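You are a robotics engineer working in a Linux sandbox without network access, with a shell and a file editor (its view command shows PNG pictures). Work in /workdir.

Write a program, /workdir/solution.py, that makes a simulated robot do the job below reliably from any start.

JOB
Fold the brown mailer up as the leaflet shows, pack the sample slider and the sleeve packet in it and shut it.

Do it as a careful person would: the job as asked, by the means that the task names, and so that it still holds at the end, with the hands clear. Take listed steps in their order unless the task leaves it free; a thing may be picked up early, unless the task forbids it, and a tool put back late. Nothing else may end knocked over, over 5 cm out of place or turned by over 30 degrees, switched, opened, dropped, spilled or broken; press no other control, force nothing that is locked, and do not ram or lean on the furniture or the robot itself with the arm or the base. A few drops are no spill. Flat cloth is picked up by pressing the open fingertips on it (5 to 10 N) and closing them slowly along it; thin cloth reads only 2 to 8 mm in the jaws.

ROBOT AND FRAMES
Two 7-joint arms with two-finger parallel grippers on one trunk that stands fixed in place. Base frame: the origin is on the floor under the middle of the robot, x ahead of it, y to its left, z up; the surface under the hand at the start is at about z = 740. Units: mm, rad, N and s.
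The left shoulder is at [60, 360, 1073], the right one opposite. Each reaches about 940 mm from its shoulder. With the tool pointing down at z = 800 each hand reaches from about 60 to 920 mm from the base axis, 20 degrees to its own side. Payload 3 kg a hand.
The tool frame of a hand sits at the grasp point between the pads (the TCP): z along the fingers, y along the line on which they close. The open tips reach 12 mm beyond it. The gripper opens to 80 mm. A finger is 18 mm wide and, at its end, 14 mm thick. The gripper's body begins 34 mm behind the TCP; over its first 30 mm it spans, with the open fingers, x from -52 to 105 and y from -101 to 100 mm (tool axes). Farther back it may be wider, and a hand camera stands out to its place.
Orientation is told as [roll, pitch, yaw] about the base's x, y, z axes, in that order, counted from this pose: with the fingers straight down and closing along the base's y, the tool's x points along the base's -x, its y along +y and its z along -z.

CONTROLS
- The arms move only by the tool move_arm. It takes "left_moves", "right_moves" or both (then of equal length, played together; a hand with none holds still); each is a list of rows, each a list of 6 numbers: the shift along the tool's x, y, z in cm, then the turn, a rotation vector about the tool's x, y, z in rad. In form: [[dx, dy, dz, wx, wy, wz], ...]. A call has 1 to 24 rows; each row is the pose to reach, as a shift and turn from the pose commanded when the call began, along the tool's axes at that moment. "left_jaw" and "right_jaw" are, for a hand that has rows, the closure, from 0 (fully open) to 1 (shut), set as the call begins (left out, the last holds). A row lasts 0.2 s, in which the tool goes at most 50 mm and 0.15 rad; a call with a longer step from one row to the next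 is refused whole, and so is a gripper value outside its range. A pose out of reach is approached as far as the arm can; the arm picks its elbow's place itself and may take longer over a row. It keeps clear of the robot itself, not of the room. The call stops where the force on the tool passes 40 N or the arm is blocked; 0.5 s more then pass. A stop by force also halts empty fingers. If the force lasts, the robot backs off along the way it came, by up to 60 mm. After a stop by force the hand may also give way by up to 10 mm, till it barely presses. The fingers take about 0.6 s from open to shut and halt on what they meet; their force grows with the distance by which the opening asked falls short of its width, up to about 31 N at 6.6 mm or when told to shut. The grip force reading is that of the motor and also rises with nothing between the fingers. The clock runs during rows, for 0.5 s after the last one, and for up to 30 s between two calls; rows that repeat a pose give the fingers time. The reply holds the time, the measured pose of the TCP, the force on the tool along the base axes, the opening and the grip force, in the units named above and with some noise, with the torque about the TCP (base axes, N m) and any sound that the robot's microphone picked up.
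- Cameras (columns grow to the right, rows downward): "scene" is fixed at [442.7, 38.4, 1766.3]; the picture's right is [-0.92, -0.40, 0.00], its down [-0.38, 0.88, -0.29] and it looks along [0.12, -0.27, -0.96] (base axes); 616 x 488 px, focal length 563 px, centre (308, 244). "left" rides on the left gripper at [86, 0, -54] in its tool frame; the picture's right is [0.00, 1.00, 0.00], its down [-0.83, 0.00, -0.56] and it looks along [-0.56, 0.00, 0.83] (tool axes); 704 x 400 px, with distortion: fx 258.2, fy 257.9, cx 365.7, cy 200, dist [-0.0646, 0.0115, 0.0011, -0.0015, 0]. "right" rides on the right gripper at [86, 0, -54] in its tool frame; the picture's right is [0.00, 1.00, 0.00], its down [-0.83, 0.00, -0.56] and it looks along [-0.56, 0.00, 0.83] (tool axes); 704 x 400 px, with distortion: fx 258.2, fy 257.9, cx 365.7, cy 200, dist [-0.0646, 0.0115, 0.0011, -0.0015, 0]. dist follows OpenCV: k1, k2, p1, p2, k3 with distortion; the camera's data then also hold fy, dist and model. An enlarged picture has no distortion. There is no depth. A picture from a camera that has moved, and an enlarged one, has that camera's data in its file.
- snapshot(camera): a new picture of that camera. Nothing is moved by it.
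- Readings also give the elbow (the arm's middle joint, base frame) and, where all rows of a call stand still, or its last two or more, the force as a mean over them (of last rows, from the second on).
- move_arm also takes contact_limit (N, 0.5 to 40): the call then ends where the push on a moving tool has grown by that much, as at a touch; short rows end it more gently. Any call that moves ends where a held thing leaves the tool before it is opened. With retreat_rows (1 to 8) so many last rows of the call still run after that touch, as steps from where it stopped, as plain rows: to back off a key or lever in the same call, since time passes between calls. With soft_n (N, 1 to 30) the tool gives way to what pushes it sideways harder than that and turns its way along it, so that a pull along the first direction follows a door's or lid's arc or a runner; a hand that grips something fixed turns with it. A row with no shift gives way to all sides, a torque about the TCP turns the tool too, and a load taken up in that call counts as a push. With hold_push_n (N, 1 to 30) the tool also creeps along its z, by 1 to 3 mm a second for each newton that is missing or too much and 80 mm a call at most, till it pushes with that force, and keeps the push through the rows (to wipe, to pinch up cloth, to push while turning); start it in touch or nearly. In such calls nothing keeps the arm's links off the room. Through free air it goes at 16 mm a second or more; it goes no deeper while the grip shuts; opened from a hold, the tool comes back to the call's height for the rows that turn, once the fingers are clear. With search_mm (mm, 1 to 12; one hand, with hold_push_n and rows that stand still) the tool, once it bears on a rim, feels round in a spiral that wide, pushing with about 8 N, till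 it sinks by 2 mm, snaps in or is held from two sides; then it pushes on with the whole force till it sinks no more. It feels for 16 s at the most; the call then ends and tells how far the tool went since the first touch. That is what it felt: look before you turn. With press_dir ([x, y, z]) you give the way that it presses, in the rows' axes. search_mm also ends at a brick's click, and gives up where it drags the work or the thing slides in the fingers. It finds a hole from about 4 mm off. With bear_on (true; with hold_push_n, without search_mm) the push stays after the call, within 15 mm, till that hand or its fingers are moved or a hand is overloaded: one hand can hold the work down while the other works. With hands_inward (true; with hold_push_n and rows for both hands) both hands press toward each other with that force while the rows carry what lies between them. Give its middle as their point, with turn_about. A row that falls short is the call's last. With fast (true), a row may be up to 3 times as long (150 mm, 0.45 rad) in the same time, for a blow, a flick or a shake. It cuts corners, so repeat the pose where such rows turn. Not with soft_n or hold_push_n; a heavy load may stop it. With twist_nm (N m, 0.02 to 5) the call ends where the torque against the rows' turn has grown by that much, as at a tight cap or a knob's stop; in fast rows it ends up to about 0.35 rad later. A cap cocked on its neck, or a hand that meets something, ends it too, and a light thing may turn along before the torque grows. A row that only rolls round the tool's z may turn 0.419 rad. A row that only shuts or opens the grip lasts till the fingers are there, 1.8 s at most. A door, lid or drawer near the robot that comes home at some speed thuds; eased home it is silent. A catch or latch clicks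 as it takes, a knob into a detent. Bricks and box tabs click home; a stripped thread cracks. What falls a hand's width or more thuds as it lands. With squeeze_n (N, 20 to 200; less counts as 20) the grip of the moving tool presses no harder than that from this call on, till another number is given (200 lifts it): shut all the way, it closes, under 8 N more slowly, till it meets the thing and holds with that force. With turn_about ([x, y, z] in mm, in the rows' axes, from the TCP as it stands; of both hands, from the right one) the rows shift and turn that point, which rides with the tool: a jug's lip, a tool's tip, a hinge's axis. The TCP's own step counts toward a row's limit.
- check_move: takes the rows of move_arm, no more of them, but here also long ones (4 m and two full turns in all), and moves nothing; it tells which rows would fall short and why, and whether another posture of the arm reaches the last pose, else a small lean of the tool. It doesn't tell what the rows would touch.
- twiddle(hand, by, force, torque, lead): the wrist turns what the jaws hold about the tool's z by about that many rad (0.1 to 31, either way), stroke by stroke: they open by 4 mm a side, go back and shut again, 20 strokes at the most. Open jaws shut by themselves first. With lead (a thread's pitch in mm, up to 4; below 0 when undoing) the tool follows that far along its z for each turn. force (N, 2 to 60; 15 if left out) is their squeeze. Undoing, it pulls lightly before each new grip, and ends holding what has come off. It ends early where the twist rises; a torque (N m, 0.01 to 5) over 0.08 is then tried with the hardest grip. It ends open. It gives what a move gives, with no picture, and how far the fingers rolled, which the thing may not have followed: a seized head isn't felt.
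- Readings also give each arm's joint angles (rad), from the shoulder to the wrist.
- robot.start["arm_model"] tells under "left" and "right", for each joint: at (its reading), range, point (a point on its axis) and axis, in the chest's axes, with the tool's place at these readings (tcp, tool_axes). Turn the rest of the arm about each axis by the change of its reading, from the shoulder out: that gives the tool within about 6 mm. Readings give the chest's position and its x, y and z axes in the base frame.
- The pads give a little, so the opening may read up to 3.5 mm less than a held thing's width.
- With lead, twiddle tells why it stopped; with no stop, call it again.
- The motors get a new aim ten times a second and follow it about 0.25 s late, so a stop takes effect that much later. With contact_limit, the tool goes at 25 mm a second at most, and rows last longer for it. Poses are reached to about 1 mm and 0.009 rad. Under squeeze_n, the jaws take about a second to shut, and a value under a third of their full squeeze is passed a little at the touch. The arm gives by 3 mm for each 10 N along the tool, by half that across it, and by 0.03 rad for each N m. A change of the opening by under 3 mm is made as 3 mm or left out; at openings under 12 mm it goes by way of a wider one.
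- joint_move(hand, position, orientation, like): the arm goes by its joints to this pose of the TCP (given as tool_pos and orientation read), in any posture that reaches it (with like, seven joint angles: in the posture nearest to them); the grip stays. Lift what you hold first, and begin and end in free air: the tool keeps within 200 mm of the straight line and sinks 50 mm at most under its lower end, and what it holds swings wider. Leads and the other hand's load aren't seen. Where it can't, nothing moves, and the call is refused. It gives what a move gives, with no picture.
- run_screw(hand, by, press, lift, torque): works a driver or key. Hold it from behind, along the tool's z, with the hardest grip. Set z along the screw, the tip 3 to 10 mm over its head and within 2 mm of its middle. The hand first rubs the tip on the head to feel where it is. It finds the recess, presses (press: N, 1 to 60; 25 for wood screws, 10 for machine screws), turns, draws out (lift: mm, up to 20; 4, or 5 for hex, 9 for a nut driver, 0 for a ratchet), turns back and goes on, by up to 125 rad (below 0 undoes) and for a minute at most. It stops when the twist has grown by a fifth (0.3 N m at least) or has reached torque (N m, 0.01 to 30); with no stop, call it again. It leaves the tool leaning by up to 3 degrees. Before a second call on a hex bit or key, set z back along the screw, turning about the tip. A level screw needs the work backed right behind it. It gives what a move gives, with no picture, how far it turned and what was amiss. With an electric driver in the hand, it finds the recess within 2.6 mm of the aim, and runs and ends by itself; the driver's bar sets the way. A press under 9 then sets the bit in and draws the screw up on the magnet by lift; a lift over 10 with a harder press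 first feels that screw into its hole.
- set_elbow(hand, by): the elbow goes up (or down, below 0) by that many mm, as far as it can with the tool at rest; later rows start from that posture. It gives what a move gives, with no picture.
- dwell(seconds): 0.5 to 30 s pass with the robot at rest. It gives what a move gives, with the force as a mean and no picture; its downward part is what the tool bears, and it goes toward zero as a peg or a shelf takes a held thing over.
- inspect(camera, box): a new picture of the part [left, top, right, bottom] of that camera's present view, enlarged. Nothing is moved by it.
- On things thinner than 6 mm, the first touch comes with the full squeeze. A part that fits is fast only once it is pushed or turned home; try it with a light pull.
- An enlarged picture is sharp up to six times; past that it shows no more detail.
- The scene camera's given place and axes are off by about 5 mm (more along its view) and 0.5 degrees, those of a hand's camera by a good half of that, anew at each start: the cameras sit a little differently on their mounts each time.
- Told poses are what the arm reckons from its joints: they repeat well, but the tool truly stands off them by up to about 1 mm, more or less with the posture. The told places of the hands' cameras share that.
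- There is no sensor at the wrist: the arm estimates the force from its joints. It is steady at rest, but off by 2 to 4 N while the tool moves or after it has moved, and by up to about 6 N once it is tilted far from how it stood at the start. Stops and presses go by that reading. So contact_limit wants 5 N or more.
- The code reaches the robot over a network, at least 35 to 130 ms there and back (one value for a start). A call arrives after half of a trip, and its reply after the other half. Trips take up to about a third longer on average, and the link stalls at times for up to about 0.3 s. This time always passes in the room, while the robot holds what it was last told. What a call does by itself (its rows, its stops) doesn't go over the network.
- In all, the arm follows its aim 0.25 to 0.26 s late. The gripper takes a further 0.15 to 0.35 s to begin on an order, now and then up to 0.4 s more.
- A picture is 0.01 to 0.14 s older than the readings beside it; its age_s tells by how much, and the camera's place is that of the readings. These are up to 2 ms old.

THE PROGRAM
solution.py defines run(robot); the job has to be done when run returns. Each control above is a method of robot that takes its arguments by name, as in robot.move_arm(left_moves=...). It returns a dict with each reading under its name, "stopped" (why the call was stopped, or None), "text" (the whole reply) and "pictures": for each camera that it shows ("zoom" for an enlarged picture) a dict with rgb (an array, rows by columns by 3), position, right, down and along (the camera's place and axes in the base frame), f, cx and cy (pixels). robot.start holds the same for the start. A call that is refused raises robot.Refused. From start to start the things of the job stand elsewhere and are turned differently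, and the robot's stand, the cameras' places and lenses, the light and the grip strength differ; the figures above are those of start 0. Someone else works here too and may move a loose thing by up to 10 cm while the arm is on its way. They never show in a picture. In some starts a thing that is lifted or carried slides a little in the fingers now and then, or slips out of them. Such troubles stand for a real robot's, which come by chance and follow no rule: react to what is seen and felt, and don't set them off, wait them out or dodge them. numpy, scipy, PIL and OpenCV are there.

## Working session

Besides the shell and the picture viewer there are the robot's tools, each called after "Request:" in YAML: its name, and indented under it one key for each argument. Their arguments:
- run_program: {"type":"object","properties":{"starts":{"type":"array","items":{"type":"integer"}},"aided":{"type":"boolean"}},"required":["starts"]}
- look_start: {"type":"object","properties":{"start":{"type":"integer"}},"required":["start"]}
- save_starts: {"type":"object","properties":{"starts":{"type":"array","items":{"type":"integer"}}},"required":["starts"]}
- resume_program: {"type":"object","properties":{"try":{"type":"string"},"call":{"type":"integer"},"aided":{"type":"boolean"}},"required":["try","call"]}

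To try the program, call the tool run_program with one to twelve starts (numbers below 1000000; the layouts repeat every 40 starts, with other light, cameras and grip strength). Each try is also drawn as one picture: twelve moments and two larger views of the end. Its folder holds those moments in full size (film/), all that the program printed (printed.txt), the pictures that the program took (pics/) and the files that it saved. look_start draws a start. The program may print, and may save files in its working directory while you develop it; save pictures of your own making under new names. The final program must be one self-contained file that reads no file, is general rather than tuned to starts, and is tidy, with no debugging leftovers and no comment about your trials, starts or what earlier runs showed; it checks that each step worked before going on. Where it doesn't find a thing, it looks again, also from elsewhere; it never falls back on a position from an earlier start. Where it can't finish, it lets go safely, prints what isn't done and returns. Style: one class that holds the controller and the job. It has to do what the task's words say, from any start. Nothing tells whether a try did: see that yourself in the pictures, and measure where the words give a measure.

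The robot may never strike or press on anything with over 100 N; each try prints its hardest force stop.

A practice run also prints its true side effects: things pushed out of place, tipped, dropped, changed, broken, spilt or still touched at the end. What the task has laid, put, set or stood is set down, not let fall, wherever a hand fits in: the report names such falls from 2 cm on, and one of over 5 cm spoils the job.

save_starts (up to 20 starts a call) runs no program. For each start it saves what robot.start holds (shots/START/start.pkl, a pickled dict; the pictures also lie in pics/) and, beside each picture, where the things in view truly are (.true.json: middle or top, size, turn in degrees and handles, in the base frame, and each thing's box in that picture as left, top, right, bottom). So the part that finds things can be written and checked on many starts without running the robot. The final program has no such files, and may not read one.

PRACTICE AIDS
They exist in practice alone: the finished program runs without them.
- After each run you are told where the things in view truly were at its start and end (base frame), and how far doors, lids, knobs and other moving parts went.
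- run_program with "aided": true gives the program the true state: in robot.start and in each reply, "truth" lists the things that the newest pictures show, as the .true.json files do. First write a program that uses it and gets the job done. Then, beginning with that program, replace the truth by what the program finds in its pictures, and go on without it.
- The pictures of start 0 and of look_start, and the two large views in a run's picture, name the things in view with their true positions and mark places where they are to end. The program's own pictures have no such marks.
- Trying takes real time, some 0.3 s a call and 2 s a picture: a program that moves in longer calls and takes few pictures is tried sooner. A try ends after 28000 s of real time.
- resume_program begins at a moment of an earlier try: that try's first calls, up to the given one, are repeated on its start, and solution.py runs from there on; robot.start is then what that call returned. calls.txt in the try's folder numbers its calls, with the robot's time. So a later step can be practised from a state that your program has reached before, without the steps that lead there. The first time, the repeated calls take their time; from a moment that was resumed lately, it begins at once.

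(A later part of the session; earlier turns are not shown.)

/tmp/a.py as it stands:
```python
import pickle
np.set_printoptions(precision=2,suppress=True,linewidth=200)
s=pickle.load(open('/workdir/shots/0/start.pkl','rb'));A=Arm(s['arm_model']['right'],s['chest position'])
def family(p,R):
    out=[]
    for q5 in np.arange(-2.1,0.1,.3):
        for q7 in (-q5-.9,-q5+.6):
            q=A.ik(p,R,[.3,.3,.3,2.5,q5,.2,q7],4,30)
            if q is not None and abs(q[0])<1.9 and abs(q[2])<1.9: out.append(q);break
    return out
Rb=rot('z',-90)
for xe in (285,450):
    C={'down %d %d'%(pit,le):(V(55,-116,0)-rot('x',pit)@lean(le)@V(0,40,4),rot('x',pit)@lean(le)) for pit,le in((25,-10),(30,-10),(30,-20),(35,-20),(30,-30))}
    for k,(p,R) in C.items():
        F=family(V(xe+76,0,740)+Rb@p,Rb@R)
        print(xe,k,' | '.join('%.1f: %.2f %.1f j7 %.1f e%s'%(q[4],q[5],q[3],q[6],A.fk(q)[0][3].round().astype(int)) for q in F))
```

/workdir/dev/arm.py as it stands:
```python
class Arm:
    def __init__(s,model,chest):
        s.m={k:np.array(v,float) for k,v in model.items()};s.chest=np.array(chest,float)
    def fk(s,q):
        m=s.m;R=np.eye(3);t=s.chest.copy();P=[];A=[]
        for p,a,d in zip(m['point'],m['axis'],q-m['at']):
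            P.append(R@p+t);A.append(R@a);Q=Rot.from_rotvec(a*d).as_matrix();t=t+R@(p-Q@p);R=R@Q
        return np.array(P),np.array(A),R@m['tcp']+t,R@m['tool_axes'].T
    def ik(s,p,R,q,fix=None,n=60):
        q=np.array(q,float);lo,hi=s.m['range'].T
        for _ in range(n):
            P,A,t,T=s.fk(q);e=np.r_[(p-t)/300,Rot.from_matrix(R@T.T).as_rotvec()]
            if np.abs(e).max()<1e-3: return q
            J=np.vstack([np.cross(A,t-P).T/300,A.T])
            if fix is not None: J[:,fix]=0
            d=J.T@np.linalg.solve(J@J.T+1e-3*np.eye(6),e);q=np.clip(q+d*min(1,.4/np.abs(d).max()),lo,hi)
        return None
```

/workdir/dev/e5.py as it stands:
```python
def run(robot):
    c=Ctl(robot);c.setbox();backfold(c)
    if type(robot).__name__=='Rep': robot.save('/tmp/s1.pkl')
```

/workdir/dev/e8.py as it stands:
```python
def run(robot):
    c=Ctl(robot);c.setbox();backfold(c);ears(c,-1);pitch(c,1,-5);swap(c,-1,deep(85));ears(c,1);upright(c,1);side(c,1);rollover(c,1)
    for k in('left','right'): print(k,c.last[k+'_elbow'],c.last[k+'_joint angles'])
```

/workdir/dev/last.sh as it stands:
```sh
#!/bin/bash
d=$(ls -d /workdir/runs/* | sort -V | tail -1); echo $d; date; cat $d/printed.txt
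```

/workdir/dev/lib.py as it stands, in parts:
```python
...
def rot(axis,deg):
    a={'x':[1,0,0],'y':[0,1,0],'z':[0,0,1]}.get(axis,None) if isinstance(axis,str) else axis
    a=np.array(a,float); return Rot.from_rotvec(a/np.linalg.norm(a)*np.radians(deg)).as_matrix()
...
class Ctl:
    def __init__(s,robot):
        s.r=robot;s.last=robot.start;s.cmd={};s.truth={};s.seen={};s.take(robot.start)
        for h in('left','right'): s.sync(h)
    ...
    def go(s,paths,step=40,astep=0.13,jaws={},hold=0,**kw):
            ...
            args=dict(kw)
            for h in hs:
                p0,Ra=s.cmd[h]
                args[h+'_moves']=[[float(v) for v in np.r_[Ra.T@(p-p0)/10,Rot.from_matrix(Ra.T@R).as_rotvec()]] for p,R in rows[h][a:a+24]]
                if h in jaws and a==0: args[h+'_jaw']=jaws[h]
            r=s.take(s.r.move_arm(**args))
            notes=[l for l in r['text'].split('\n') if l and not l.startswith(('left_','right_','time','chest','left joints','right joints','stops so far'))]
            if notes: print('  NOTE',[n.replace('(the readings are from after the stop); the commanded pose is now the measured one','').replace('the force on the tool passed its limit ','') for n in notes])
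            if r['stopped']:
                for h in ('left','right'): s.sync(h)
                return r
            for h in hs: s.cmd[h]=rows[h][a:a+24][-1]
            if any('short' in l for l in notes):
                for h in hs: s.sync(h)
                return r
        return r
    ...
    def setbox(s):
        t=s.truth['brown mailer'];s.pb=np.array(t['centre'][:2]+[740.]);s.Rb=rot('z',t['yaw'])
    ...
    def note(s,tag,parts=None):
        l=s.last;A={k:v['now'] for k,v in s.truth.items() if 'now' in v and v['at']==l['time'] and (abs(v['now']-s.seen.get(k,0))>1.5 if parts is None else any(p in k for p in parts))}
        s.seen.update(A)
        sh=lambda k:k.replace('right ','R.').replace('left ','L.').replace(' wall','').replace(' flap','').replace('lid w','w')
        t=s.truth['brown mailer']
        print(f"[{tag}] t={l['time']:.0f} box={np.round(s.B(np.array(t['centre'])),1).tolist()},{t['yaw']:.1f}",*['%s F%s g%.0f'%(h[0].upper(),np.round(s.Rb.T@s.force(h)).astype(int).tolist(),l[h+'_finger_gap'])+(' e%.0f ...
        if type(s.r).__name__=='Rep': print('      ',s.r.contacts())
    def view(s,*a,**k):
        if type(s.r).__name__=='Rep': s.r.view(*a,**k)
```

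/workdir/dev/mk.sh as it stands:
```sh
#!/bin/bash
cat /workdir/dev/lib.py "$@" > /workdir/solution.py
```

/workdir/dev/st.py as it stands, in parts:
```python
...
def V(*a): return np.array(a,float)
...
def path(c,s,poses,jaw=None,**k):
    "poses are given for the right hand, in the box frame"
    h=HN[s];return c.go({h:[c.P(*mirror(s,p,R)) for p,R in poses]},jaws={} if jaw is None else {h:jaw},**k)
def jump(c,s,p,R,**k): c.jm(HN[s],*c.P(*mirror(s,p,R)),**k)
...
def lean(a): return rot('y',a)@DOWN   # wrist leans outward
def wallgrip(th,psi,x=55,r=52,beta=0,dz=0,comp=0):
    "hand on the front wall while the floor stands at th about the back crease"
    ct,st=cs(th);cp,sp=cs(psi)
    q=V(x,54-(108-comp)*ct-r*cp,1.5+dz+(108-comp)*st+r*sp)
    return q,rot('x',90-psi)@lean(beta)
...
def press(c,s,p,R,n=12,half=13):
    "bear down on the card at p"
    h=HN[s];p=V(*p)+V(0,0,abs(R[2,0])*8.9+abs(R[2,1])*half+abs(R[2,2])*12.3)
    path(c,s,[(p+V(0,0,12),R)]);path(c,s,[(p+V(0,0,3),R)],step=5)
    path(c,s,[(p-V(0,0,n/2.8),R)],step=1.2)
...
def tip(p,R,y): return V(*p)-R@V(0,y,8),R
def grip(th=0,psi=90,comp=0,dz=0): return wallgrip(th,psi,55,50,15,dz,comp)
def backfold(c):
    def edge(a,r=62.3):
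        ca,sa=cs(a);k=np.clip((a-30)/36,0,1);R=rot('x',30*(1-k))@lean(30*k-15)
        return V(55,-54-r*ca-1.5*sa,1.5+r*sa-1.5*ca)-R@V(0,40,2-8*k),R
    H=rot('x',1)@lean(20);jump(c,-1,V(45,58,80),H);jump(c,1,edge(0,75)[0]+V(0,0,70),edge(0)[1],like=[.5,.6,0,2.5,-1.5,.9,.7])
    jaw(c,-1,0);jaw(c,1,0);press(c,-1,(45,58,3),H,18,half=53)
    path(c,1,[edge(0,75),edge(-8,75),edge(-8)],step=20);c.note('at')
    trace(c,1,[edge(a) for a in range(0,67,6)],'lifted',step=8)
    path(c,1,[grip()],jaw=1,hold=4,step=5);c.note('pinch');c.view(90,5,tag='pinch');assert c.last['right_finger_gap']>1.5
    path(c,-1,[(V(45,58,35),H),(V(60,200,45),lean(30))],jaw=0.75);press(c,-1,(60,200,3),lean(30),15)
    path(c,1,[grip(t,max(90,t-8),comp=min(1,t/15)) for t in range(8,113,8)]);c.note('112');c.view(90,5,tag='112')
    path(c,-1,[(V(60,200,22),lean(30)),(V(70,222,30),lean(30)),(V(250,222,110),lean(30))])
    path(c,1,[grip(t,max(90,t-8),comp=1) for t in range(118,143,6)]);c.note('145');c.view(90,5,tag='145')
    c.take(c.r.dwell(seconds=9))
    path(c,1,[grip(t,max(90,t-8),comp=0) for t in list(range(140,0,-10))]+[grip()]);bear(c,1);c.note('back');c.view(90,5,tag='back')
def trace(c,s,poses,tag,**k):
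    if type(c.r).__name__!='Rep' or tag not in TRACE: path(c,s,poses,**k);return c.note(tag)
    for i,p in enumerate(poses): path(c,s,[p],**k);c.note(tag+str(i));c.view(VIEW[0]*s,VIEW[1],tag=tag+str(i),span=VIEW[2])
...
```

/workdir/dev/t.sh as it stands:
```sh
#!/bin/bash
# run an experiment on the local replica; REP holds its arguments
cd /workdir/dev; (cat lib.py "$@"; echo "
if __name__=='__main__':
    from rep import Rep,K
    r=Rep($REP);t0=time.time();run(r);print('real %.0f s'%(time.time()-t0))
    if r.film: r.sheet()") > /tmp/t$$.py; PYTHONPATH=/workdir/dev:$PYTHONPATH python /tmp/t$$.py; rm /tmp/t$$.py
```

```bash
cd /workdir; sed -i 's/R@V(0,40,2-8\*k),R/R@V(0,40,-3-2*k),R/; s/path(c,1,\[grip()\],jaw=1,hold=4,step=5)/path(c,1,[grip()],jaw=1,hold=4,step=8)/' dev/st.py
export REP="k=K*1.1,mu=0.45,pad=0.8"; dev/t.sh st.py e5.py | head -6| cut -c1-260; dev/mk.sh dev/st.py dev/e8.py
```

```text
[at] t=10 box=[-0.0, -0.0, 1.5],-90.0 L F[0, 1, 14] g80 R F[0, 0, 0] g80 
       L.tipb|floor 13.2, L.tipa|back 1.0
[lifted] t=13 box=[0.0, -0.0, 1.5],-90.0 L F[0, 1, 14] g80 R F[0, -2, 0] g80 front=65
       L.tipb|floor 13.3, L.tipa|back 1.1, R.tipa|front 4.2
[pinch] t=15 box=[0.0, 1.1, 1.5],-89.7 L F[0, 0, 14] g80 R F[-1, 2, 2] g3 front=89
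       L.tipb|floor 17.5, L.tipa|back 4.3
```

Request:
resume_program:
  try: "runs/023_start6"
  call: 44
  aided: true

```text
start 6: the program ran to its end; ended at 281 s after 88 calls; force stops 6, the hardest at 58 N; side effects: sample box front is still touched; picture: runs/038_start6/film.png
truly, at the start (base frame, mm): brown mailer middle [496.0, 14.0, 741.0], turned 90.0 degrees; sample slider middle [631.0, 370.0, 749.0], turned -123.0 degrees; brown mailer inside top [492.0, 14.0, 743.0], turned 90.0 degrees; sleeve packet middle [674.0, -159.0, 749.0], turned -146.0 degrees; brown mailer left front ear middle [580.0, -100.0, 741.0], turned to -0.0 degrees (shut 90.0, open 0.0); brown mailer left wall top middle [496.0, -146.0, 741.0], turned to 0.0 degrees (shut 90.0, open 0.0); brown mailer left inner wall middle [496.0, -180.0, 741.0], turned to 0.0 degrees (shut 90.0, open 0.0); brown mailer left outer wall middle [496.0, -111.0, 741.0], turned to -0.0 degrees (shut 90.0, open 0.0); brown mailer front wall middle [581.0, 14.0, 741.0], turned to 0.0 degrees (shut 90.0, open 0.0); brown mailer left back ear middle [412.0, -100.0, 741.0], turned to 0.0 degrees (shut 90.0, open 0.0); brown mailer right inner wall middle [496.0, 208.0, 741.0], turned to 0.0 degrees (shut 90.0, open 0.0); brown mailer right wall top middle [496.0, 174.0, 741.0], turned to 0.0 degrees (shut 90.0, open 0.0); brown mailer right front ear middle [580.0, 128.0, 741.0], turned to -0.0 degrees (shut 90.0, open 0.0); brown mailer right outer wall middle [496.0, 139.0, 741.0], turned to -0.0 degrees (shut 90.0, open 0.0); brown mailer back wall middle [410.0, 14.0, 741.0], turned to -0.0 degrees (shut 90.0, open 0.0); brown mailer right back ear middle [412.0,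 128.0, 741.0], turned to -0.0 degrees (shut 90.0, open 0.0)
truly, at the end (base frame, mm): brown mailer middle [473.0, 42.0, 742.0], turned -79.0 degrees; sample slider middle [631.0, 370.0, 749.0], turned -123.0 degrees; brown mailer inside top [477.0, 42.0, 744.0], turned -79.0 degrees; sleeve packet middle [674.0, -159.0, 749.0], turned -146.0 degrees; brown mailer left front ear middle [392.0, 117.0, 778.0], turned to 90.9 degrees (shut 90.0, open 0.0); brown mailer front wall middle [395.0, 27.0, 760.0], turned to 35.7 degrees (shut 90.0, open 0.0); brown mailer left outer wall middle [449.0, 164.0, 742.0], turned to 0.5 degrees (shut 90.0, open 0.0); brown mailer left wall top middle [442.0, 199.0, 742.0], turned to -0.1 degrees (shut 90.0, open 0.0); brown mailer left back ear middle [503.0, 161.0, 773.0], turned to 28.2 degrees (shut 90.0, open 0.0); brown mailer back wall middle [536.0, 54.0, 772.0], turned to 71.9 degrees (shut 90.0, open 0.0); brown mailer right front ear middle [416.0, -85.0, 759.0], turned to -6.6 degrees (shut 90.0, open 0.0); brown mailer right inner wall middle [511.0, -149.0, 744.0], turned to -0.0 degrees (shut 90.0, open 0.0); brown mailer left inner wall middle [435.0, 232.0, 742.0], turned to 0.2 degrees (shut 90.0, open 0.0); brown mailer right wall top middle [504.0, -115.0, 743.0], turned to 0.0 degrees (shut 90.0, open 0.0); brown mailer right outer wall middle [497.0, -81.0, 743.0], turned to -0.2 degrees (shut 90.0, open 0.0); brown mailer lid middle [561.0, 60.0, 852.0], turned to -0.1 degrees (shut 90.0, open 0.0)
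truly, parts that move: brown mailer left front ear turns from 90 (shut) to 0 (open) degrees: -0 at the start, -1.1 to 158.7 on the way, 90.9 at the end; brown mailer left wall top turns from 90 (shut) to 0 (open) degrees: 0 at the start, -0.3 to 0.3 on the way, -0.1 at the end; brown mailer left inner wall turns from 90 (shut) to 0 (open) degrees: 0 at the start, 0 to 0.5 on the way, 0.2 at the end; brown mailer left outer wall turns from 90 (shut) to 0 (open) degrees: -0 at the start, -0.5 to 1.9 on the way, 0.5 at the end; brown mailer front wall turns from 90 (shut) to 0 (open) degrees: 0 at the start, -3.9 to 89.4 on the way, 35.7 at the end; brown mailer left back ear turns from 90 (shut) to 0 (open) degrees: 0 at the start, 0 to 28.5 on the way, 28.2 at the end; brown mailer right inner wall turns from 90 (shut) to 0 (open) degrees: 0 at the start, 0 to 0 on the way, -0 at the end; brown mailer right wall top turns from 90 (shut) to 0 (open) degrees: 0 at the start, 0 to 0.1 on the way, 0 at the end
ar=94
[swapped] t=173 box=[7.0, 3.0, 1.0],-90.0 L F[-1, 2, 12] g16 e280 R F[-1, 2, -2] g16 e-538 L.front ear=92
[f] t=184 box=[-36.0, 37.0, 1.0],-71.0 L F[-1, 0, 11] g16 e280 R F[1, 0, -1] g80 e-318 front=76 back=73 L.front ear=152
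[f-off] t=191 box=[-36.0, 37.0, 1.0],-71.0 L F[-1, 0, 10] g16 e280 R F[-1, 1, -1] g80 e-334 
[b1] t=202 box=[-37.0, 40.0, 2.0],-71.0 L F[-1, -1, 12] g16 e280 R F[-1, 5, -1] g30 e-503 R.front ear=-26 front=72
  NOTE ['stopped in row 1 (right hand): at 40 N ']
[b2] t=214 box=[-36.0, 47.0, 5.0],-73.0 L F[1, 1, 2] g16 e279 R F[0, -1, -1] g65 e-162 R.front ear=-21 front=51 L.front ear=91
[b2-off] t=220 box=[-35.0, 47.0, 5.0],-73.0 L F[1, 1, 2] g16 e279 R F[0, -1, -2] g65 e-282 
[upright] t=228 box=[-35.0, 48.0, 5.0],-73.0 L F[1, 1, 2] g16 e279 R F[-1, 5, -2] g80 e-403 
[clamped] t=229 box=[-35.0, 49.0, 5.0],-73.0 L F[-1, 0, 1] g16 e288 R F[-1, 6, -2] g80 e-403 
[let go] t=233 box=[-35.0, 49.0, 5.0],-73.0 L F[0, 1, 1] g16 e288 R F[-2, 5, -1] g80 e-426 
[rolled] t=238 box=[-35.0, 49.0, 5.0],-73.0 L F[1, 0, 2] g16 e306 R F[-1, 3, -2] g80 e-357 
[under] t=240 box=[-35.0, 49.0, 5.0],-73.0 L F[1, 0, 2] g16 e306 R F[-2, 4, -2] g80 e-400 
[down] t=248 box=[-34.0, 59.0, 5.0],-76.0 L F[1, -1, 5] g16 e280 R F[-2, 4, -2] g80 e-400 R.front ear=-14 front=37 L.outer=2
[lift] t=251 box=[-34.0, 60.0, 5.0],-76.0 L F[2, 0, 4] g16 e280 R F[0, 3, -2] g80 e-330 
[loose] t=256 box=[-33.0, 59.0, 4.0],-76.0 L F[2, 0, 4] g16 e280 R F[1, 5, -1] g80 e-307 
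[roll] t=269 box=[-43.0, 67.0, 12.0],-79.0 L F[1, 0, 3] g16 e280 R F[1, -1, 0] g42 e-167 R.front ear=-6 front=34
[g32] t=270 box=[-42.0, 65.0, 9.0],-80.0 L F[1, 0, 3] g16 e280 R F[-1, -1, 1] g32 e-169 
[g22] t=272 box=[-42.0, 60.0, 9.0],-78.0 L F[1, 0, 3] g16 e280 R F[1, 0, 0] g22 e-171 
[g12] t=273 box=[-43.0, 55.0, 9.0],-77.0 L F[1, 0, 3] g16 e280 R F[0, -1, 0] g12 e-172 
[shut] t=275 box=[-43.0, 54.0, 5.0],-78.0 L F[1, 0, 3] g16 e280 R F[0, 0, -1] g0 e-172 
[eased] t=276 box=[-43.0, 54.0, 5.0],-78.0 L F[1, 1, 0] g16 e274 R F[0, 0, 0] g0 e-172 
[pressed] t=278 box=[-43.0, 53.0, 14.0],-78.0 L F[1, 1, 0] g16 e274 R F[0, -1, -1] g0 e-169 R.front ear=-5
[opened] t=280 box=[-41.0, 52.0, 2.0],-79.0 L F[1, 1, 1] g16 e275 R F[0, 1, 0] g24 e-172 R.front ear=-7 front=36
[left it] t=281 box=[-41.0, 52.0, 2.0],-79.0 L F[0, 0, 1] g16 e275 R F[0, 0, 0] g24 e-371 
left [207.8, 275.1, 1351.0] [0.396, 0.3, 0.265, 2.616, -0.414, 0.237, -0.522]
right [132.1, -370.9, 1390.8] [1.463, -0.134, -1.08, 2.733, -0.258, 0.482, 0.613]
```

```bash
cd /workdir; dev/last.sh | head -18 | cut -c1-220
```

```text
/workdir/runs/038_start6
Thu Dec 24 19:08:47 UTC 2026
[at] t=78 box=[0.0, 0.0, 1.0],-90.0 L F[-1, -3, 16] g80 e306 R F[-1, -1, -2] g80 e-212 
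[lifted] t=82 box=[2.0, 5.0, 1.0],-87.0 L F[2, 3, 14] g80 e306 R F[0, -2, -2] g80 e-341 front=57
[pinch] t=83 box=[4.0, 3.0, 1.0],-88.0 L F[2, 0, 17] g80 e306 R F[-4, 5, 2] g3 e-331 front=87
[112] t=92 box=[8.0, 77.0, 53.0],-89.0 L F[-1, 2, 11] g19 e362 R F[1, 4, 13] g3 e-429 front=-3 back=107
[145] t=97 box=[9.0, 95.0, 39.0],-90.0 L F[1, 0, 2] g20 e449 R F[1, 7, 12] g3 e-379 R.outer=-2 back=138 lid=2
[back] t=112 box=[8.0, 2.0, 1.0],-90.0 L F[0, -1, 0] g20 e449 R F[1, 2, 8] g3 e-328 R.outer=0 front=89 back=68 lid=0
[f] t=123 box=[8.0, 2.0, 1.0],-90.0 L F[-2, 2, 1] g80 e320 R F[2, 1, 13] g3 e-327 L.front ear=159
[f-off] t=130 box=[8.0, 1.0, 1.0],-90.0 L F[2, 2, 0] g80 e333 R F[2, 1, 11] g3 e-328 L.front ear=91
[b1] t=141 box=[7.0, 1.0, 1.0],-90.0 L F[2, -1, 4] g30 e505 R F[1, 1, 8] g3 e-328 back=79 L.back ear=28
  NOTE ['stopped in row 4 (left hand): at 42 N ']
[b2] t=146 box=[6.0, 1.0, 2.0],-90.0 L F[-1, 0, 4] g80 e490 R F[1, 2, -1] g3 e-324 back=77
[b2-off] t=158 box=[6.0, 1.0, 2.0],-90.0 L F[2, -1, 2] g80 e642 R F[0, 2, 0] g3 e-324 back=75
  NOTE ['stopped in row 5 (left hand): at 40 N ']
  NOTE ['stopped in row 2 (left hand): at 54 N ']
[both] t=168 box=[8.0, 4.0, 2.0],-91.0 L F[1, -1, -1] g21 e281 R F[-1, 4, 1] g3 e-277 front=84 L.front ear=94
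[swapped] t=173 box=[7.0, 3.0, 1.0],-90.0 L F[-1, 2, 12] g16 e280 R F[-1, 2, -2] g16 e-538 L.front ear=92
```

```bash
cd /workdir; python - <<'E'
s=open('/tmp/a.py').read()
import re
a=s.index("    C={");b=s.index("    for k,(p,R)")
s=s[:a]+"    C={'%d %d'%(psi,le):wallgrip(0,psi,72,42,le) for psi,le in((65,0),(70,0),(70,3),(75,3),(90,3))}\n"+s[b:]
s=s.replace("np.arange(-2.1,0.1,.3)","np.arange(-1.8,0.1,.3)").replace("(285,450)","(285,)")
open('/tmp/a.py','w').write(s)
E
cat dev/lib.py dev/st.py dev/arm.py /tmp/a.py > /tmp/b.py; python /tmp/b.py;  python - <<'E'
import json,numpy as np
for l in open('/workdir/runs/038_start6/log.txt').readlines()[8:22]:
    r=json.loads(l);print(r['time'],r['right_tool_pos'],r['right_joint angles'],r['right_elbow'])
E
```

```text
285 65 0 
285 70 0 -1.8: 0.68 2.7 j7 0.8 e[ 270 -353 1323]
285 70 3 -0.3: -0.28 2.9 j7 -0.2 e[  58 -156 1328] | 0.0: -0.28 2.9 j7 -0.4 e[  66 -160 1332]
285 75 3 -1.8: -0.09 2.6 j7 1.1 e[ 135 -189 1341] | -1.2: -0.24 2.7 j7 0.5 e[  93 -162 1331] | -0.9: -0.22 2.8 j7 0.2 e[  96 -172 1338] | -0.6: -0.21 2.8 j7 -0.0 e[  96 -177 1341] | -0.3: -0.20 2.9 j7 -0.3 e[  97 -181 1344] | 0.0: -0.20 2.9 j7 -0.5 e[  99 -183 1345]
285 90 3 -1.5: 0.72 2.6 j7 0.3 e[ 314 -451 1257] | -1.2: 0.34 2.7 j7 0.1 e[ 263 -352 1329] | -0.9: 0.18 2.7 j7 -0.1 e[ 228 -304 1348] | -0.6: 0.11 2.7 j7 -0.3 e[ 205 -279 1354] | -0.3: 0.08 2.8 j7 -0.5 e[ 188 -263 1357] | 0.0: 0.07 2.8 j7 -0.7 e[ 174 -250 1359]
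78.2 [341.3, -55.2, 748.7] [0.682, 0.454, 0.232, 2.48, -1.457, 0.677, 0.77] [212.0, -212.2, 1321.9]
81.5 [378.6, -53.1, 792.8] [-0.152, 0.478, 0.661, 2.597, -0.796, 0.073, -0.346] [268.0, -341.1, 1324.1]
83.3 [369.0, -52.6, 794.5] [-0.093, 0.447, 0.609, 2.623, -0.822, 0.023, -0.311] [260.9, -331.0, 1329.1]
84.9 [368.0, -53.7, 794.5] [-0.105, 0.447, 0.621, 2.627, -0.812, 0.03, -0.307] [261.0, -333.0, 1329.3]
85.7 [367.9, -53.7, 794.5] [-0.105, 0.447, 0.623, 2.627, -0.812, 0.031, -0.307] [261.0, -333.0, 1329.3]
86.7 [367.8, -53.8, 794.4] [-0.106, 0.447, 0.625, 2.627, -0.81, 0.033, -0.307] [261.0, -333.0, 1329.3]
88.7 [367.8, -53.8, 794.4] [-0.106, 0.449, 0.623, 2.627, -0.812, 0.03, -0.307] [261.0, -333.0, 1329.3]
92.3 [528.4, -53.7, 896.2] [-0.59, 0.724, 1.138, 2.105, -0.424, 0.841, -0.777] [296.9, -428.9, 1287.1]
95.1 [529.1, -53.6, 896.0] [-0.593, 0.726, 1.138, 2.107, -0.422, 0.836, -0.777] [297.0, -430.0, 1286.1]
96.7 [595.9, -54.9, 849.8] [-0.271, 1.159, 0.939, 1.351, -0.237, 1.527, -0.86] [376.0, -378.9, 1155.1]
106.3 [596.2, -54.7, 849.5] [-0.272, 1.159, 0.939, 1.351, -0.236, 1.527, -0.862] [376.0, -378.9, 1155.1]
110.7 [367.8, -54.5, 794.1] [-0.075, 0.438, 0.599, 2.641, -0.754, 0.005, -0.354] [259.0, -328.0, 1330.0]
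111.5 [367.6, -54.5, 794.0] [-0.07, 0.436, 0.595, 2.641, -0.754, 0.005, -0.353] [257.9, -328.1, 1331.1]
115.7 [367.5, -54.5, 794.0] [-0.07, 0.435, 0.595, 2.639, -0.754, 0.009, -0.353] [257.9, -327.1, 1331.1]
```

```bash
cd /workdir; python - <<'E'
s=open('dev/st.py').read()
s=s.replace("k=np.clip((a-30)/36,0,1);R=rot('x',30*(1-k))@lean(30*k-15)","k=np.clip((a-36)/36,0,1);R=rot('x',30*(1-k))@lean(20*k-15)")
s=s.replace("return V(55,-54-r*ca-1.5*sa,1.5+r*sa-1.5*ca)-R@V(0,40,-3-2*k),R","return V(70,-54-r*ca-1.5*sa,1.5+r*sa-1.5*ca)-R@V(0,40,-3-4*k),R")
s=s.replace("range(0,67,6)","range(0,73,6)").replace("return wallgrip(th,psi,55,50,15,dz,comp)","return wallgrip(th,psi,70,50,5,dz,comp)")
s=s.replace("H=rot('x',1)@lean(20);jump(c,-1,V(45,58,80),H)","H=rot('x',.4)@lean(20);jump(c,-1,V(35,58,80),H)").replace("press(c,-1,(45,58,3),H,18,half=53)","press(c,-1,(35,58,3),H,22,half=53)").replace("(V(45,58,35),H)","(V(35,58,35),H)")
s=s.replace("c.note('back');c.view(90,5,tag='back')","c.note('back');c.view(90,5,tag='back');c.setbox()")
s=s.replace("def trace(","def ok(c,**k):\n    for n,v in k.items(): assert c.truth[n.replace('_',' ')]['now']>v,n\ndef trace(")
open('dev/st.py','w').write(s)
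s=open('dev/lib.py').read()
s=s.replace("            if r['stopped']:\n","            if r['stopped'] and s.strict: raise RuntimeError('stopped')\n            if r['stopped']:\n").replace("s.r=robot;","s.r=robot;s.strict=True;")
open('dev/lib.py','w').write(s)
E
export REP="k=K*1.1,mu=0.45,pad=0.8"; for e in 5 6 7; do dev/t.sh st.py e$e.py | cut -c1-200; done > /tmp/o.txt; head -8 /tmp/o.txt; grep -n 'palm\|block\|cam\|wrist' /tmp/o.txt; tail -8 /tmp/o.txt; dev/mk.sh dev/st.py dev/e8.py
```

```text
[at] t=10 box=[-0.0, -0.0, 1.5],-90.0 L F[0, 0, 20] g80 R F[0, 0, 0] g80 
       L.tipb|floor 12.3, L.tipa|back 7.4
[lifted] t=13 box=[-0.0, 0.0, 1.5],-90.0 L F[0, 0, 20] g80 R F[0, -3, 2] g80 front=71
       L.tipb|floor 12.3, L.tipa|back 7.4, R.tipa|front 3.4
[pinch] t=15 box=[-0.0, 2.6, 1.5],-89.4 L F[0, 0, 20] g80 R F[-1, 6, 3] g3 front=89
       L.tipb|floor 21.7, L.tipa|back 18.6
[112] t=24 box=[0.7, 74.3, 52.7],-89.8 L F[0, 0, 14] g20 R F[-1, 1, 10] g3 front=-6 back=110
       L.tipb|floor 7.5, L.tipa|back 5.2, L.tipa|lid 6.7, L.tipb|lid 7.0
10:       L.palm|front 1.0, L.tipa|lid 4.3, L.tipb|lid 4.3, L.outer|L.back ear 28.4, floor|R.back ear 41.6, floor|L.back ear 41.6, R.outer|R.back ear 33.4
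35:       R.shanka|R.back ear 4.4, R.tipa|R.back ear 2.9, R.cam|front 1.6
37:       R.cam|front 1.4, R.tipa|R.back ear 1.6
42:       floor|R.back ear 0.5, floor|L.back ear 0.4, R.tipa|R.lid wing 2.5, L.palm|lid 2.2
44:       L.palm|lid 0.3, L.palm|L.back ear 3.5, R.tipa|R.lid wing 0.5, R.tipb|R.lid wing 0.8
46:       L.palm|L.back ear 3.1
48:       L.palm|L.back ear 1.0
50:       L.palm|L.back ear 3.3, R.shankb|R.inner 0.7
52:       L.palm|L.back ear 3.3, R.shankb|R.inner 0.7, R.tipb|R.inner 0.8, R.outer|R.front ear 0.3, R.outer|R.back ear 0.3
54:       R.outer|R.front ear 0.3, R.outer|R.back ear 0.3, L.palm|L.back ear 3.6, R.tipb|R.inner 1.0
56:       L.palm|L.back ear 3.8, R.tipa|R.inner 4.8, R.outer|R.front ear 2.8, R.outer|R.back ear 3.6, R.tipb|R.outer 3.7
58:       front|R.wall top 6.7, R.outer|R.front ear 0.6, R.outer|R.back ear 0.9, L.palm|L.back ear 5.8, R.tipb|R.outer 8.4, R.tipa|R.inner 2.1
60:       R.outer|R.front ear 0.8, R.outer|R.back ear 0.9, L.palm|L.back ear 3.6, R.tipb|R.outer 8.6, R.tipa|R.inner 2.3, front|R.wall top 3.6, R.inner|R.front ear 1.3, R.inner|R.back ear 0.4
62:       R.outer|R.back ear 0.4, L.palm|L.back ear 3.7, R.tipb|R.outer 8.2, front|R.wall top 7.3, R.outer|R.front ear 0.3, R.tipa|R.inner 2.5, R.inner|R.front ear 1.4, R.inner|R.back ear 0.8
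64:       front|R.wall top 3.0, R.outer|R.back ear 0.9, L.palm|L.back ear 4.6, R.outer|R.front ear 0.8, R.inner|R.front ear 6.9, R.inner|R.back ear 7.6
66:       front|R.wall top 3.5, R.outer|R.front ear 0.9, R.inner|R.front ear 7.0, R.outer|R.back ear 0.9, R.inner|R.back ear 7.6, L.palm|L.back ear 1.2
       front|R.wall top 3.5, R.outer|R.front ear 0.9, R.inner|R.front ear 7.0, R.outer|R.back ear 0.9, R.inner|R.back ear 7.6, L.palm|L.back ear 1.2
[pressed] t=169 box=[-0.3, -1.2, 1.5],-90.2 L F[-2, 1, 9] g3 R F[-1, -2, 20] g9 
       R.outer|R.front ear 0.8, R.inner|R.front ear 6.8, R.outer|R.back ear 0.9, R.inner|R.back ear 7.5
[opened] t=170 box=[-0.1, -0.8, 1.5],-90.1 L F[-1, 1, 8] g3 R F[-1, 0, 1] g24 back=86 R.wall top=77 R.inner=93
       R.outer|R.front ear 0.8, R.inner|R.front ear 6.8, R.outer|R.back ear 0.9, R.inner|R.back ear 7.5
[left it] t=172 box=[0.3, -0.8, 1.5],-90.1 L F[0, 1, 8] g3 R F[0, 0, 0] g24 back=73 R.outer=50 R.wall top=44 R.inner=58
       R.inner|R.front ear 5.0, R.outer|R.back ear 0.6, R.inner|R.back ear 4.0, R.outer|R.front ear 0.4, R.tipa|R.inner 5.6, R.tipb|R.outer 1.8
real 7 s
```

```bash
cd /workdir; python - <<'E'
s=open('dev/st.py').read()
s=s.replace("    path(c,1,[grip()],jaw=1,hold=4,step=8)","    path(c,1,[grip()],jaw=.5,step=8);path(c,1,[grip()],jaw=1,hold=4)")
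open('dev/st.py','w').write(s)
E
export REP="k=K*1.1,mu=0.45,pad=0.8"; dev/t.sh st.py e5.py | sed -n 5,6p| cut -c1-260; dev/mk.sh dev/st.py dev/e8.py
```

```text
[pinch] t=16 box=[-0.1, 2.1, 1.5],-89.6 L F[0, 0, 20] g80 R F[-1, 5, 2] g3 front=89
       L.tipb|floor 14.3, L.tipa|back 12.8
```

Request:
resume_program:
  try: "runs/023_start6"
  call: 44
  aided: true

```text
start 6: the program crashed; ended at 148 s after 33 calls; force stops 2, the hardest at 60 N; side effects: sample box front is still touched; sample box left inner is still touched; picture: runs/039_start6/film.png
truly, at the start (base frame, mm): brown mailer middle [496.0, 14.0, 741.0], turned 90.0 degrees; sample slider middle [631.0, 370.0, 749.0], turned -123.0 degrees; brown mailer inside top [492.0, 14.0, 743.0], turned 90.0 degrees; sleeve packet middle [674.0, -159.0, 749.0], turned -146.0 degrees; brown mailer left front ear middle [580.0, -100.0, 741.0], turned to -0.0 degrees (shut 90.0, open 0.0); brown mailer left wall top middle [496.0, -146.0, 741.0], turned to 0.0 degrees (shut 90.0, open 0.0); brown mailer left inner wall middle [496.0, -180.0, 741.0], turned to 0.0 degrees (shut 90.0, open 0.0); brown mailer left outer wall middle [496.0, -111.0, 741.0], turned to -0.0 degrees (shut 90.0, open 0.0); brown mailer front wall middle [581.0, 14.0, 741.0], turned to 0.0 degrees (shut 90.0, open 0.0); brown mailer left back ear middle [412.0, -100.0, 741.0], turned to 0.0 degrees (shut 90.0, open 0.0); brown mailer right inner wall middle [496.0, 208.0, 741.0], turned to 0.0 degrees (shut 90.0, open 0.0); brown mailer right wall top middle [496.0, 174.0, 741.0], turned to 0.0 degrees (shut 90.0, open 0.0); brown mailer right front ear middle [580.0, 128.0, 741.0], turned to -0.0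 degrees (shut 90.0, open 0.0); brown mailer right outer wall middle [496.0, 139.0, 741.0], turned to -0.0 degrees (shut 90.0, open 0.0); brown mailer back wall middle [410.0, 14.0, 741.0], turned to -0.0 degrees (shut 90.0, open 0.0); brown mailer right back ear middle [412.0, 128.0, 741.0], turned to -0.0 degrees (shut 90.0, open 0.0)
truly, at the end (base frame, mm): brown mailer middle [426.0, -2.0, 742.0], turned -91.0 degrees; sample slider middle [631.0, 370.0, 749.0], turned -123.0 degrees; brown mailer inside top [430.0, -2.0, 744.0], turned -91.0 degrees; sleeve packet middle [674.0, -159.0, 749.0], turned -146.0 degrees; brown mailer left wall top middle [428.0, 158.0, 742.0], turned to -0.1 degrees (shut 90.0, open 0.0); brown mailer left inner wall middle [428.0, 192.0, 742.0], turned to 0.6 degrees (shut 90.0, open 0.0); brown mailer right front ear middle [370.0, -115.0, 773.0], turned to 0.8 degrees (shut 90.0, open 0.0); brown mailer left outer wall middle [427.0, 123.0, 742.0], turned to -0.7 degrees (shut 90.0, open 0.0); brown mailer front wall middle [371.0, -1.0, 774.0], turned to 87.6 degrees (shut 90.0, open 0.0); brown mailer left back ear middle [477.0, 107.0, 775.0], turned to 33.6 degrees (shut 90.0, open 0.0); brown mailer left front ear middle [396.0, 87.0, 774.0], turned to 92.2 degrees (shut 90.0, open 0.0); brown mailer right outer wall middle [424.0, -127.0, 742.0], turned to 0.4 degrees (shut 90.0, open 0.0); brown mailer right wall top middle [424.0, -162.0, 742.0], turned to 0.1 degrees (shut 90.0, open 0.0); brown mailer right back ear middle [486.0, -117.0, 770.0], turned to 0.3 degrees (shut 90.0, open 0.0); brown mailer back wall middle [488.0, -3.0, 772.0], turned to 75.0 degrees (shut 90.0, open 0.0); brown mailer right inner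 wall middle [423.0, -196.0, 743.0], turned to 0.0 degrees (shut 90.0, open 0.0)
truly, parts that move: brown mailer left front ear turns from 90 (shut) to 0 (open) degrees: -0 at the start, -0 to 160.3 on the way, 92.2 at the end; brown mailer left wall top turns from 90 (shut) to 0 (open) degrees: 0 at the start, -0.2 to 0.3 on the way, -0.1 at the end; brown mailer left inner wall turns from 90 (shut) to 0 (open) degrees: 0 at the start, 0 to 0.8 on the way, 0.6 at the end; brown mailer left outer wall turns from 90 (shut) to 0 (open) degrees: -0 at the start, -1.4 to 0.3 on the way, -0.7 at the end; brown mailer front wall turns from 90 (shut) to 0 (open) degrees: 0 at the start, -2.7 to 89.4 on the way, 87.6 at the end; brown mailer left back ear turns from 90 (shut) to 0 (open) degrees: 0 at the start, 0 to 33.6 on the way, 33.6 at the end; brown mailer right inner wall turns from 90 (shut) to 0 (open) degrees: 0 at the start, 0 to 0 on the way, 0 at the end; brown mailer right wall top turns from 90 (shut) to 0 (open) degrees: 0 at the start, 0 to 0.1 on the way, 0.1 at the end
[at] t=79 box=[0.0, 0.0, 1.0],-90.0 L F[-1, -6, 20] g80 e299 R F[0, 0, -3] g80 e-218 
[lifted] t=82 box=[2.0, 2.0, 1.0],-89.0 L F[0, -1, 19] g80 e299 R F[-1, -2, 2] g80 e-313 front=67
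[pinch] t=85 box=[1.0, 2.0, 1.0],-89.0 L F[0, -2, 18] g80 e299 R F[-2, 2, -1] g3 e-306 front=88
[112] t=94 box=[3.0, 76.0, 53.0],-89.0 L F[-2, 3, 12] g19 e363 R F[0, 2, 6] g3 e-360 front=-2 back=107
[145] t=98 box=[3.0, 98.0, 39.0],-90.0 L F[0, 0, 1] g20 e450 R F[0, 5, 8] g3 e-332 R.outer=-2 back=137
[back] t=113 box=[3.0, 1.0, 2.0],-90.0 L F[0, -1, 0] g20 e450 R F[-1, 0, 8] g3 e-307 R.outer=1 front=89 back=68
[f] t=125 box=[0.0, 2.0, 1.0],-90.0 L F[-2, 1, 1] g80 e320 R F[2, 0, 7] g3 e-307 L.front ear=160
[f-off] t=131 box=[0.0, 1.0, 1.0],-90.0 L F[1, 1, 1] g80 e335 R F[0, 2, 7] g3 e-307 L.front ear=92
[b1] t=142 box=[-1.0, 0.0, 2.0],-90.0 L F[1, 0, 2] g30 e502 R F[3, 0, 10] g3 e-307 back=79 L.back ear=34
  NOTE ['stopped in row 3 (left hand): at 47 N ']
Traceback (most recent call last):
  File "solution.py", line 271, in run
    c=Ctl(robot);c.setbox();backfold(c);ears(c,-1);pitch(c,1,-5);swap(c,-1,deep(85));ears(c,1);upright(c,1);side(c,1);rollover(c,1)
                                        ~~~~^^^^^^
  File "solution.py", line 166, in ears
    trace(c,s,[g(158,30),g(155,60),g(138,58),g(124,40),g(106,24),g(92,20),g(78,22),g(62,30),g(52,38)],'b2',step=10)
    ~~~~~^^^^^^^^^^^^^^^^^^^^^^^^^^^^^^^^^^^^^^^^^^^^^^^^^^^^^^^^^^^^^^^^^^^^^^^^^^^^^^^^^^^^^^^^^^^^^^^^^^^^^^^^^^
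  File "solution.py", line 142, in trace
    if type(c.r).__name__!='Rep' or tag not in TRACE: path(c,s,poses,**k);return c.note(tag)
                                                      ~~~~^^^^^^^^^^^^^^^
  File "solution.py", line 103, in path
    h=HN[s];return c.go({h:[c.P(*mirror(s,p,R)) for p,R in poses]},jaws={} if jaw is None else {h:jaw},**k)
                   ~~~~^^^^^^^^^^^^^^^^^^^^^^^^^^^^^^^^^^^^^^^^^^^^^^^^^^^^^^^^^^^^^^^^^^^^^^^^^^^^^^^^^^^^
  File "solution.py", line 64, in go
    if r['stopped'] and s.strict: raise RuntimeError('stopped')
                                  ^^^^^^^^^^^^^^^^^^^^^^^^^^^^^
RuntimeError: stopped
```

```bash
cd /workdir; dev/last.sh | head -12 | cut -c1-220
```

```text
/workdir/runs/039_start6
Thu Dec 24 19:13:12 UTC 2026
[at] t=79 box=[0.0, 0.0, 1.0],-90.0 L F[-1, -6, 20] g80 e299 R F[0, 0, -3] g80 e-218 
[lifted] t=82 box=[2.0, 2.0, 1.0],-89.0 L F[0, -1, 19] g80 e299 R F[-1, -2, 2] g80 e-313 front=67
[pinch] t=85 box=[1.0, 2.0, 1.0],-89.0 L F[0, -2, 18] g80 e299 R F[-2, 2, -1] g3 e-306 front=88
[112] t=94 box=[3.0, 76.0, 53.0],-89.0 L F[-2, 3, 12] g19 e363 R F[0, 2, 6] g3 e-360 front=-2 back=107
[145] t=98 box=[3.0, 98.0, 39.0],-90.0 L F[0, 0, 1] g20 e450 R F[0, 5, 8] g3 e-332 R.outer=-2 back=137
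[back] t=113 box=[3.0, 1.0, 2.0],-90.0 L F[0, -1, 0] g20 e450 R F[-1, 0, 8] g3 e-307 R.outer=1 front=89 back=68
[f] t=125 box=[0.0, 2.0, 1.0],-90.0 L F[-2, 1, 1] g80 e320 R F[2, 0, 7] g3 e-307 L.front ear=160
[f-off] t=131 box=[0.0, 1.0, 1.0],-90.0 L F[1, 1, 1] g80 e335 R F[0, 2, 7] g3 e-307 L.front ear=92
[b1] t=142 box=[-1.0, 0.0, 2.0],-90.0 L F[1, 0, 2] g30 e502 R F[3, 0, 10] g3 e-307 back=79 L.back ear=34
  NOTE ['stopped in row 3 (left hand): at 47 N ']
```

```bash
cd /workdir; python - <<'E'
import json,numpy as np
for l in open('/workdir/runs/039_start6/log.txt').readlines()[-5:]:
    r=json.loads(l);print(r['time'],r['left_tool_pos'],r['left_orientation'],r['left_joint angles'],r['left_elbow'],r['left_wrist_force'],r['left_finger_gap'])
E
tail -5 runs/039_start6/calls.txt; grep -n -A3 "F=rot" runs/029_start6/solution.py runs/031_start6/solution.py | cut -c1-200
```

```text
137.1 [488.3, 193.0, 836.7] [-0.003, -0.663, -1.571] [-0.915, 0.531, 1.117, 2.564, 0.668, 0.304, -2.089] [235.0, 465.9, 1327.0] [-0.5, -1.3, 1.9] 30.1
142.5 [439.8, 183.1, 774.3] [-0.003, -0.663, -1.571] [-0.862, 0.764, 1.045, 2.649, 0.623, 0.035, -2.168] [276.0, 502.0, 1272.2] [-0.2, -0.6, 1.8] 30.1
144.3 [422.6, 176.5, 761.7] [-0.196, -0.516, -1.384] [-0.682, 0.656, 0.916, 2.653, 0.449, 0.099, -1.754] [281.9, 456.0, 1293.1] [-0.3, 1.8, 5.8] 30.0
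146.7 [420.0, 175.1, 764.9] [-0.187, -0.52, -1.4] [-0.693, 0.651, 0.93, 2.662, 0.447, 0.098, -1.761] [279.9, 455.9, 1295.0] [-6.7, -3.2, 11.8] 78.8
147.9 [418.7, 174.6, 762.9] [-0.128, -0.52, -1.429] [-0.7, 0.674, 0.944, 2.688, 0.433, 0.01, -1.773] [282.9, 460.0, 1290.0] [-2.7, -1.1, 6.5] 79.7
73 137.1 s move_arm
74 142.5 s move_arm
75 144.3 s joint_move
76 146.7 s move_arm
77 147.9 s move_arm
runs/029_start6/solution.py:161:    F=rot('x',22)@U0
runs/029_start6/solution.py-162-    g=lambda x,y,z=33:tip((x,y,z),F,46.5)
runs/029_start6/solution.py-163-    jump(c,s,*g(175,30,60));jaw(c,s,0)
runs/029_start6/solution.py-164-    trace(c,s,[g(158,30),g(155,60),g(138,58),g(124,40),g(106,24),g(92,20),g(78,22),g(62,30),g(52,38)],'b2',step=10)
--
runs/031_start6/solution.py:161:    F=rot('x',22)@U0
runs/031_start6/solution.py-162-    g=lambda x,y,z=33:tip((x,y,z),F,46.5)
runs/031_start6/solution.py-163-    jump(c,s,*g(175,30,60));jaw(c,s,0)
runs/031_start6/solution.py-164-    trace(c,s,[g(158,30),g(155,60),g(138,58),g(124,40),g(106,24),g(92,20),g(78,22),g(62,30),g(52,38)],'b2',step=10)
```

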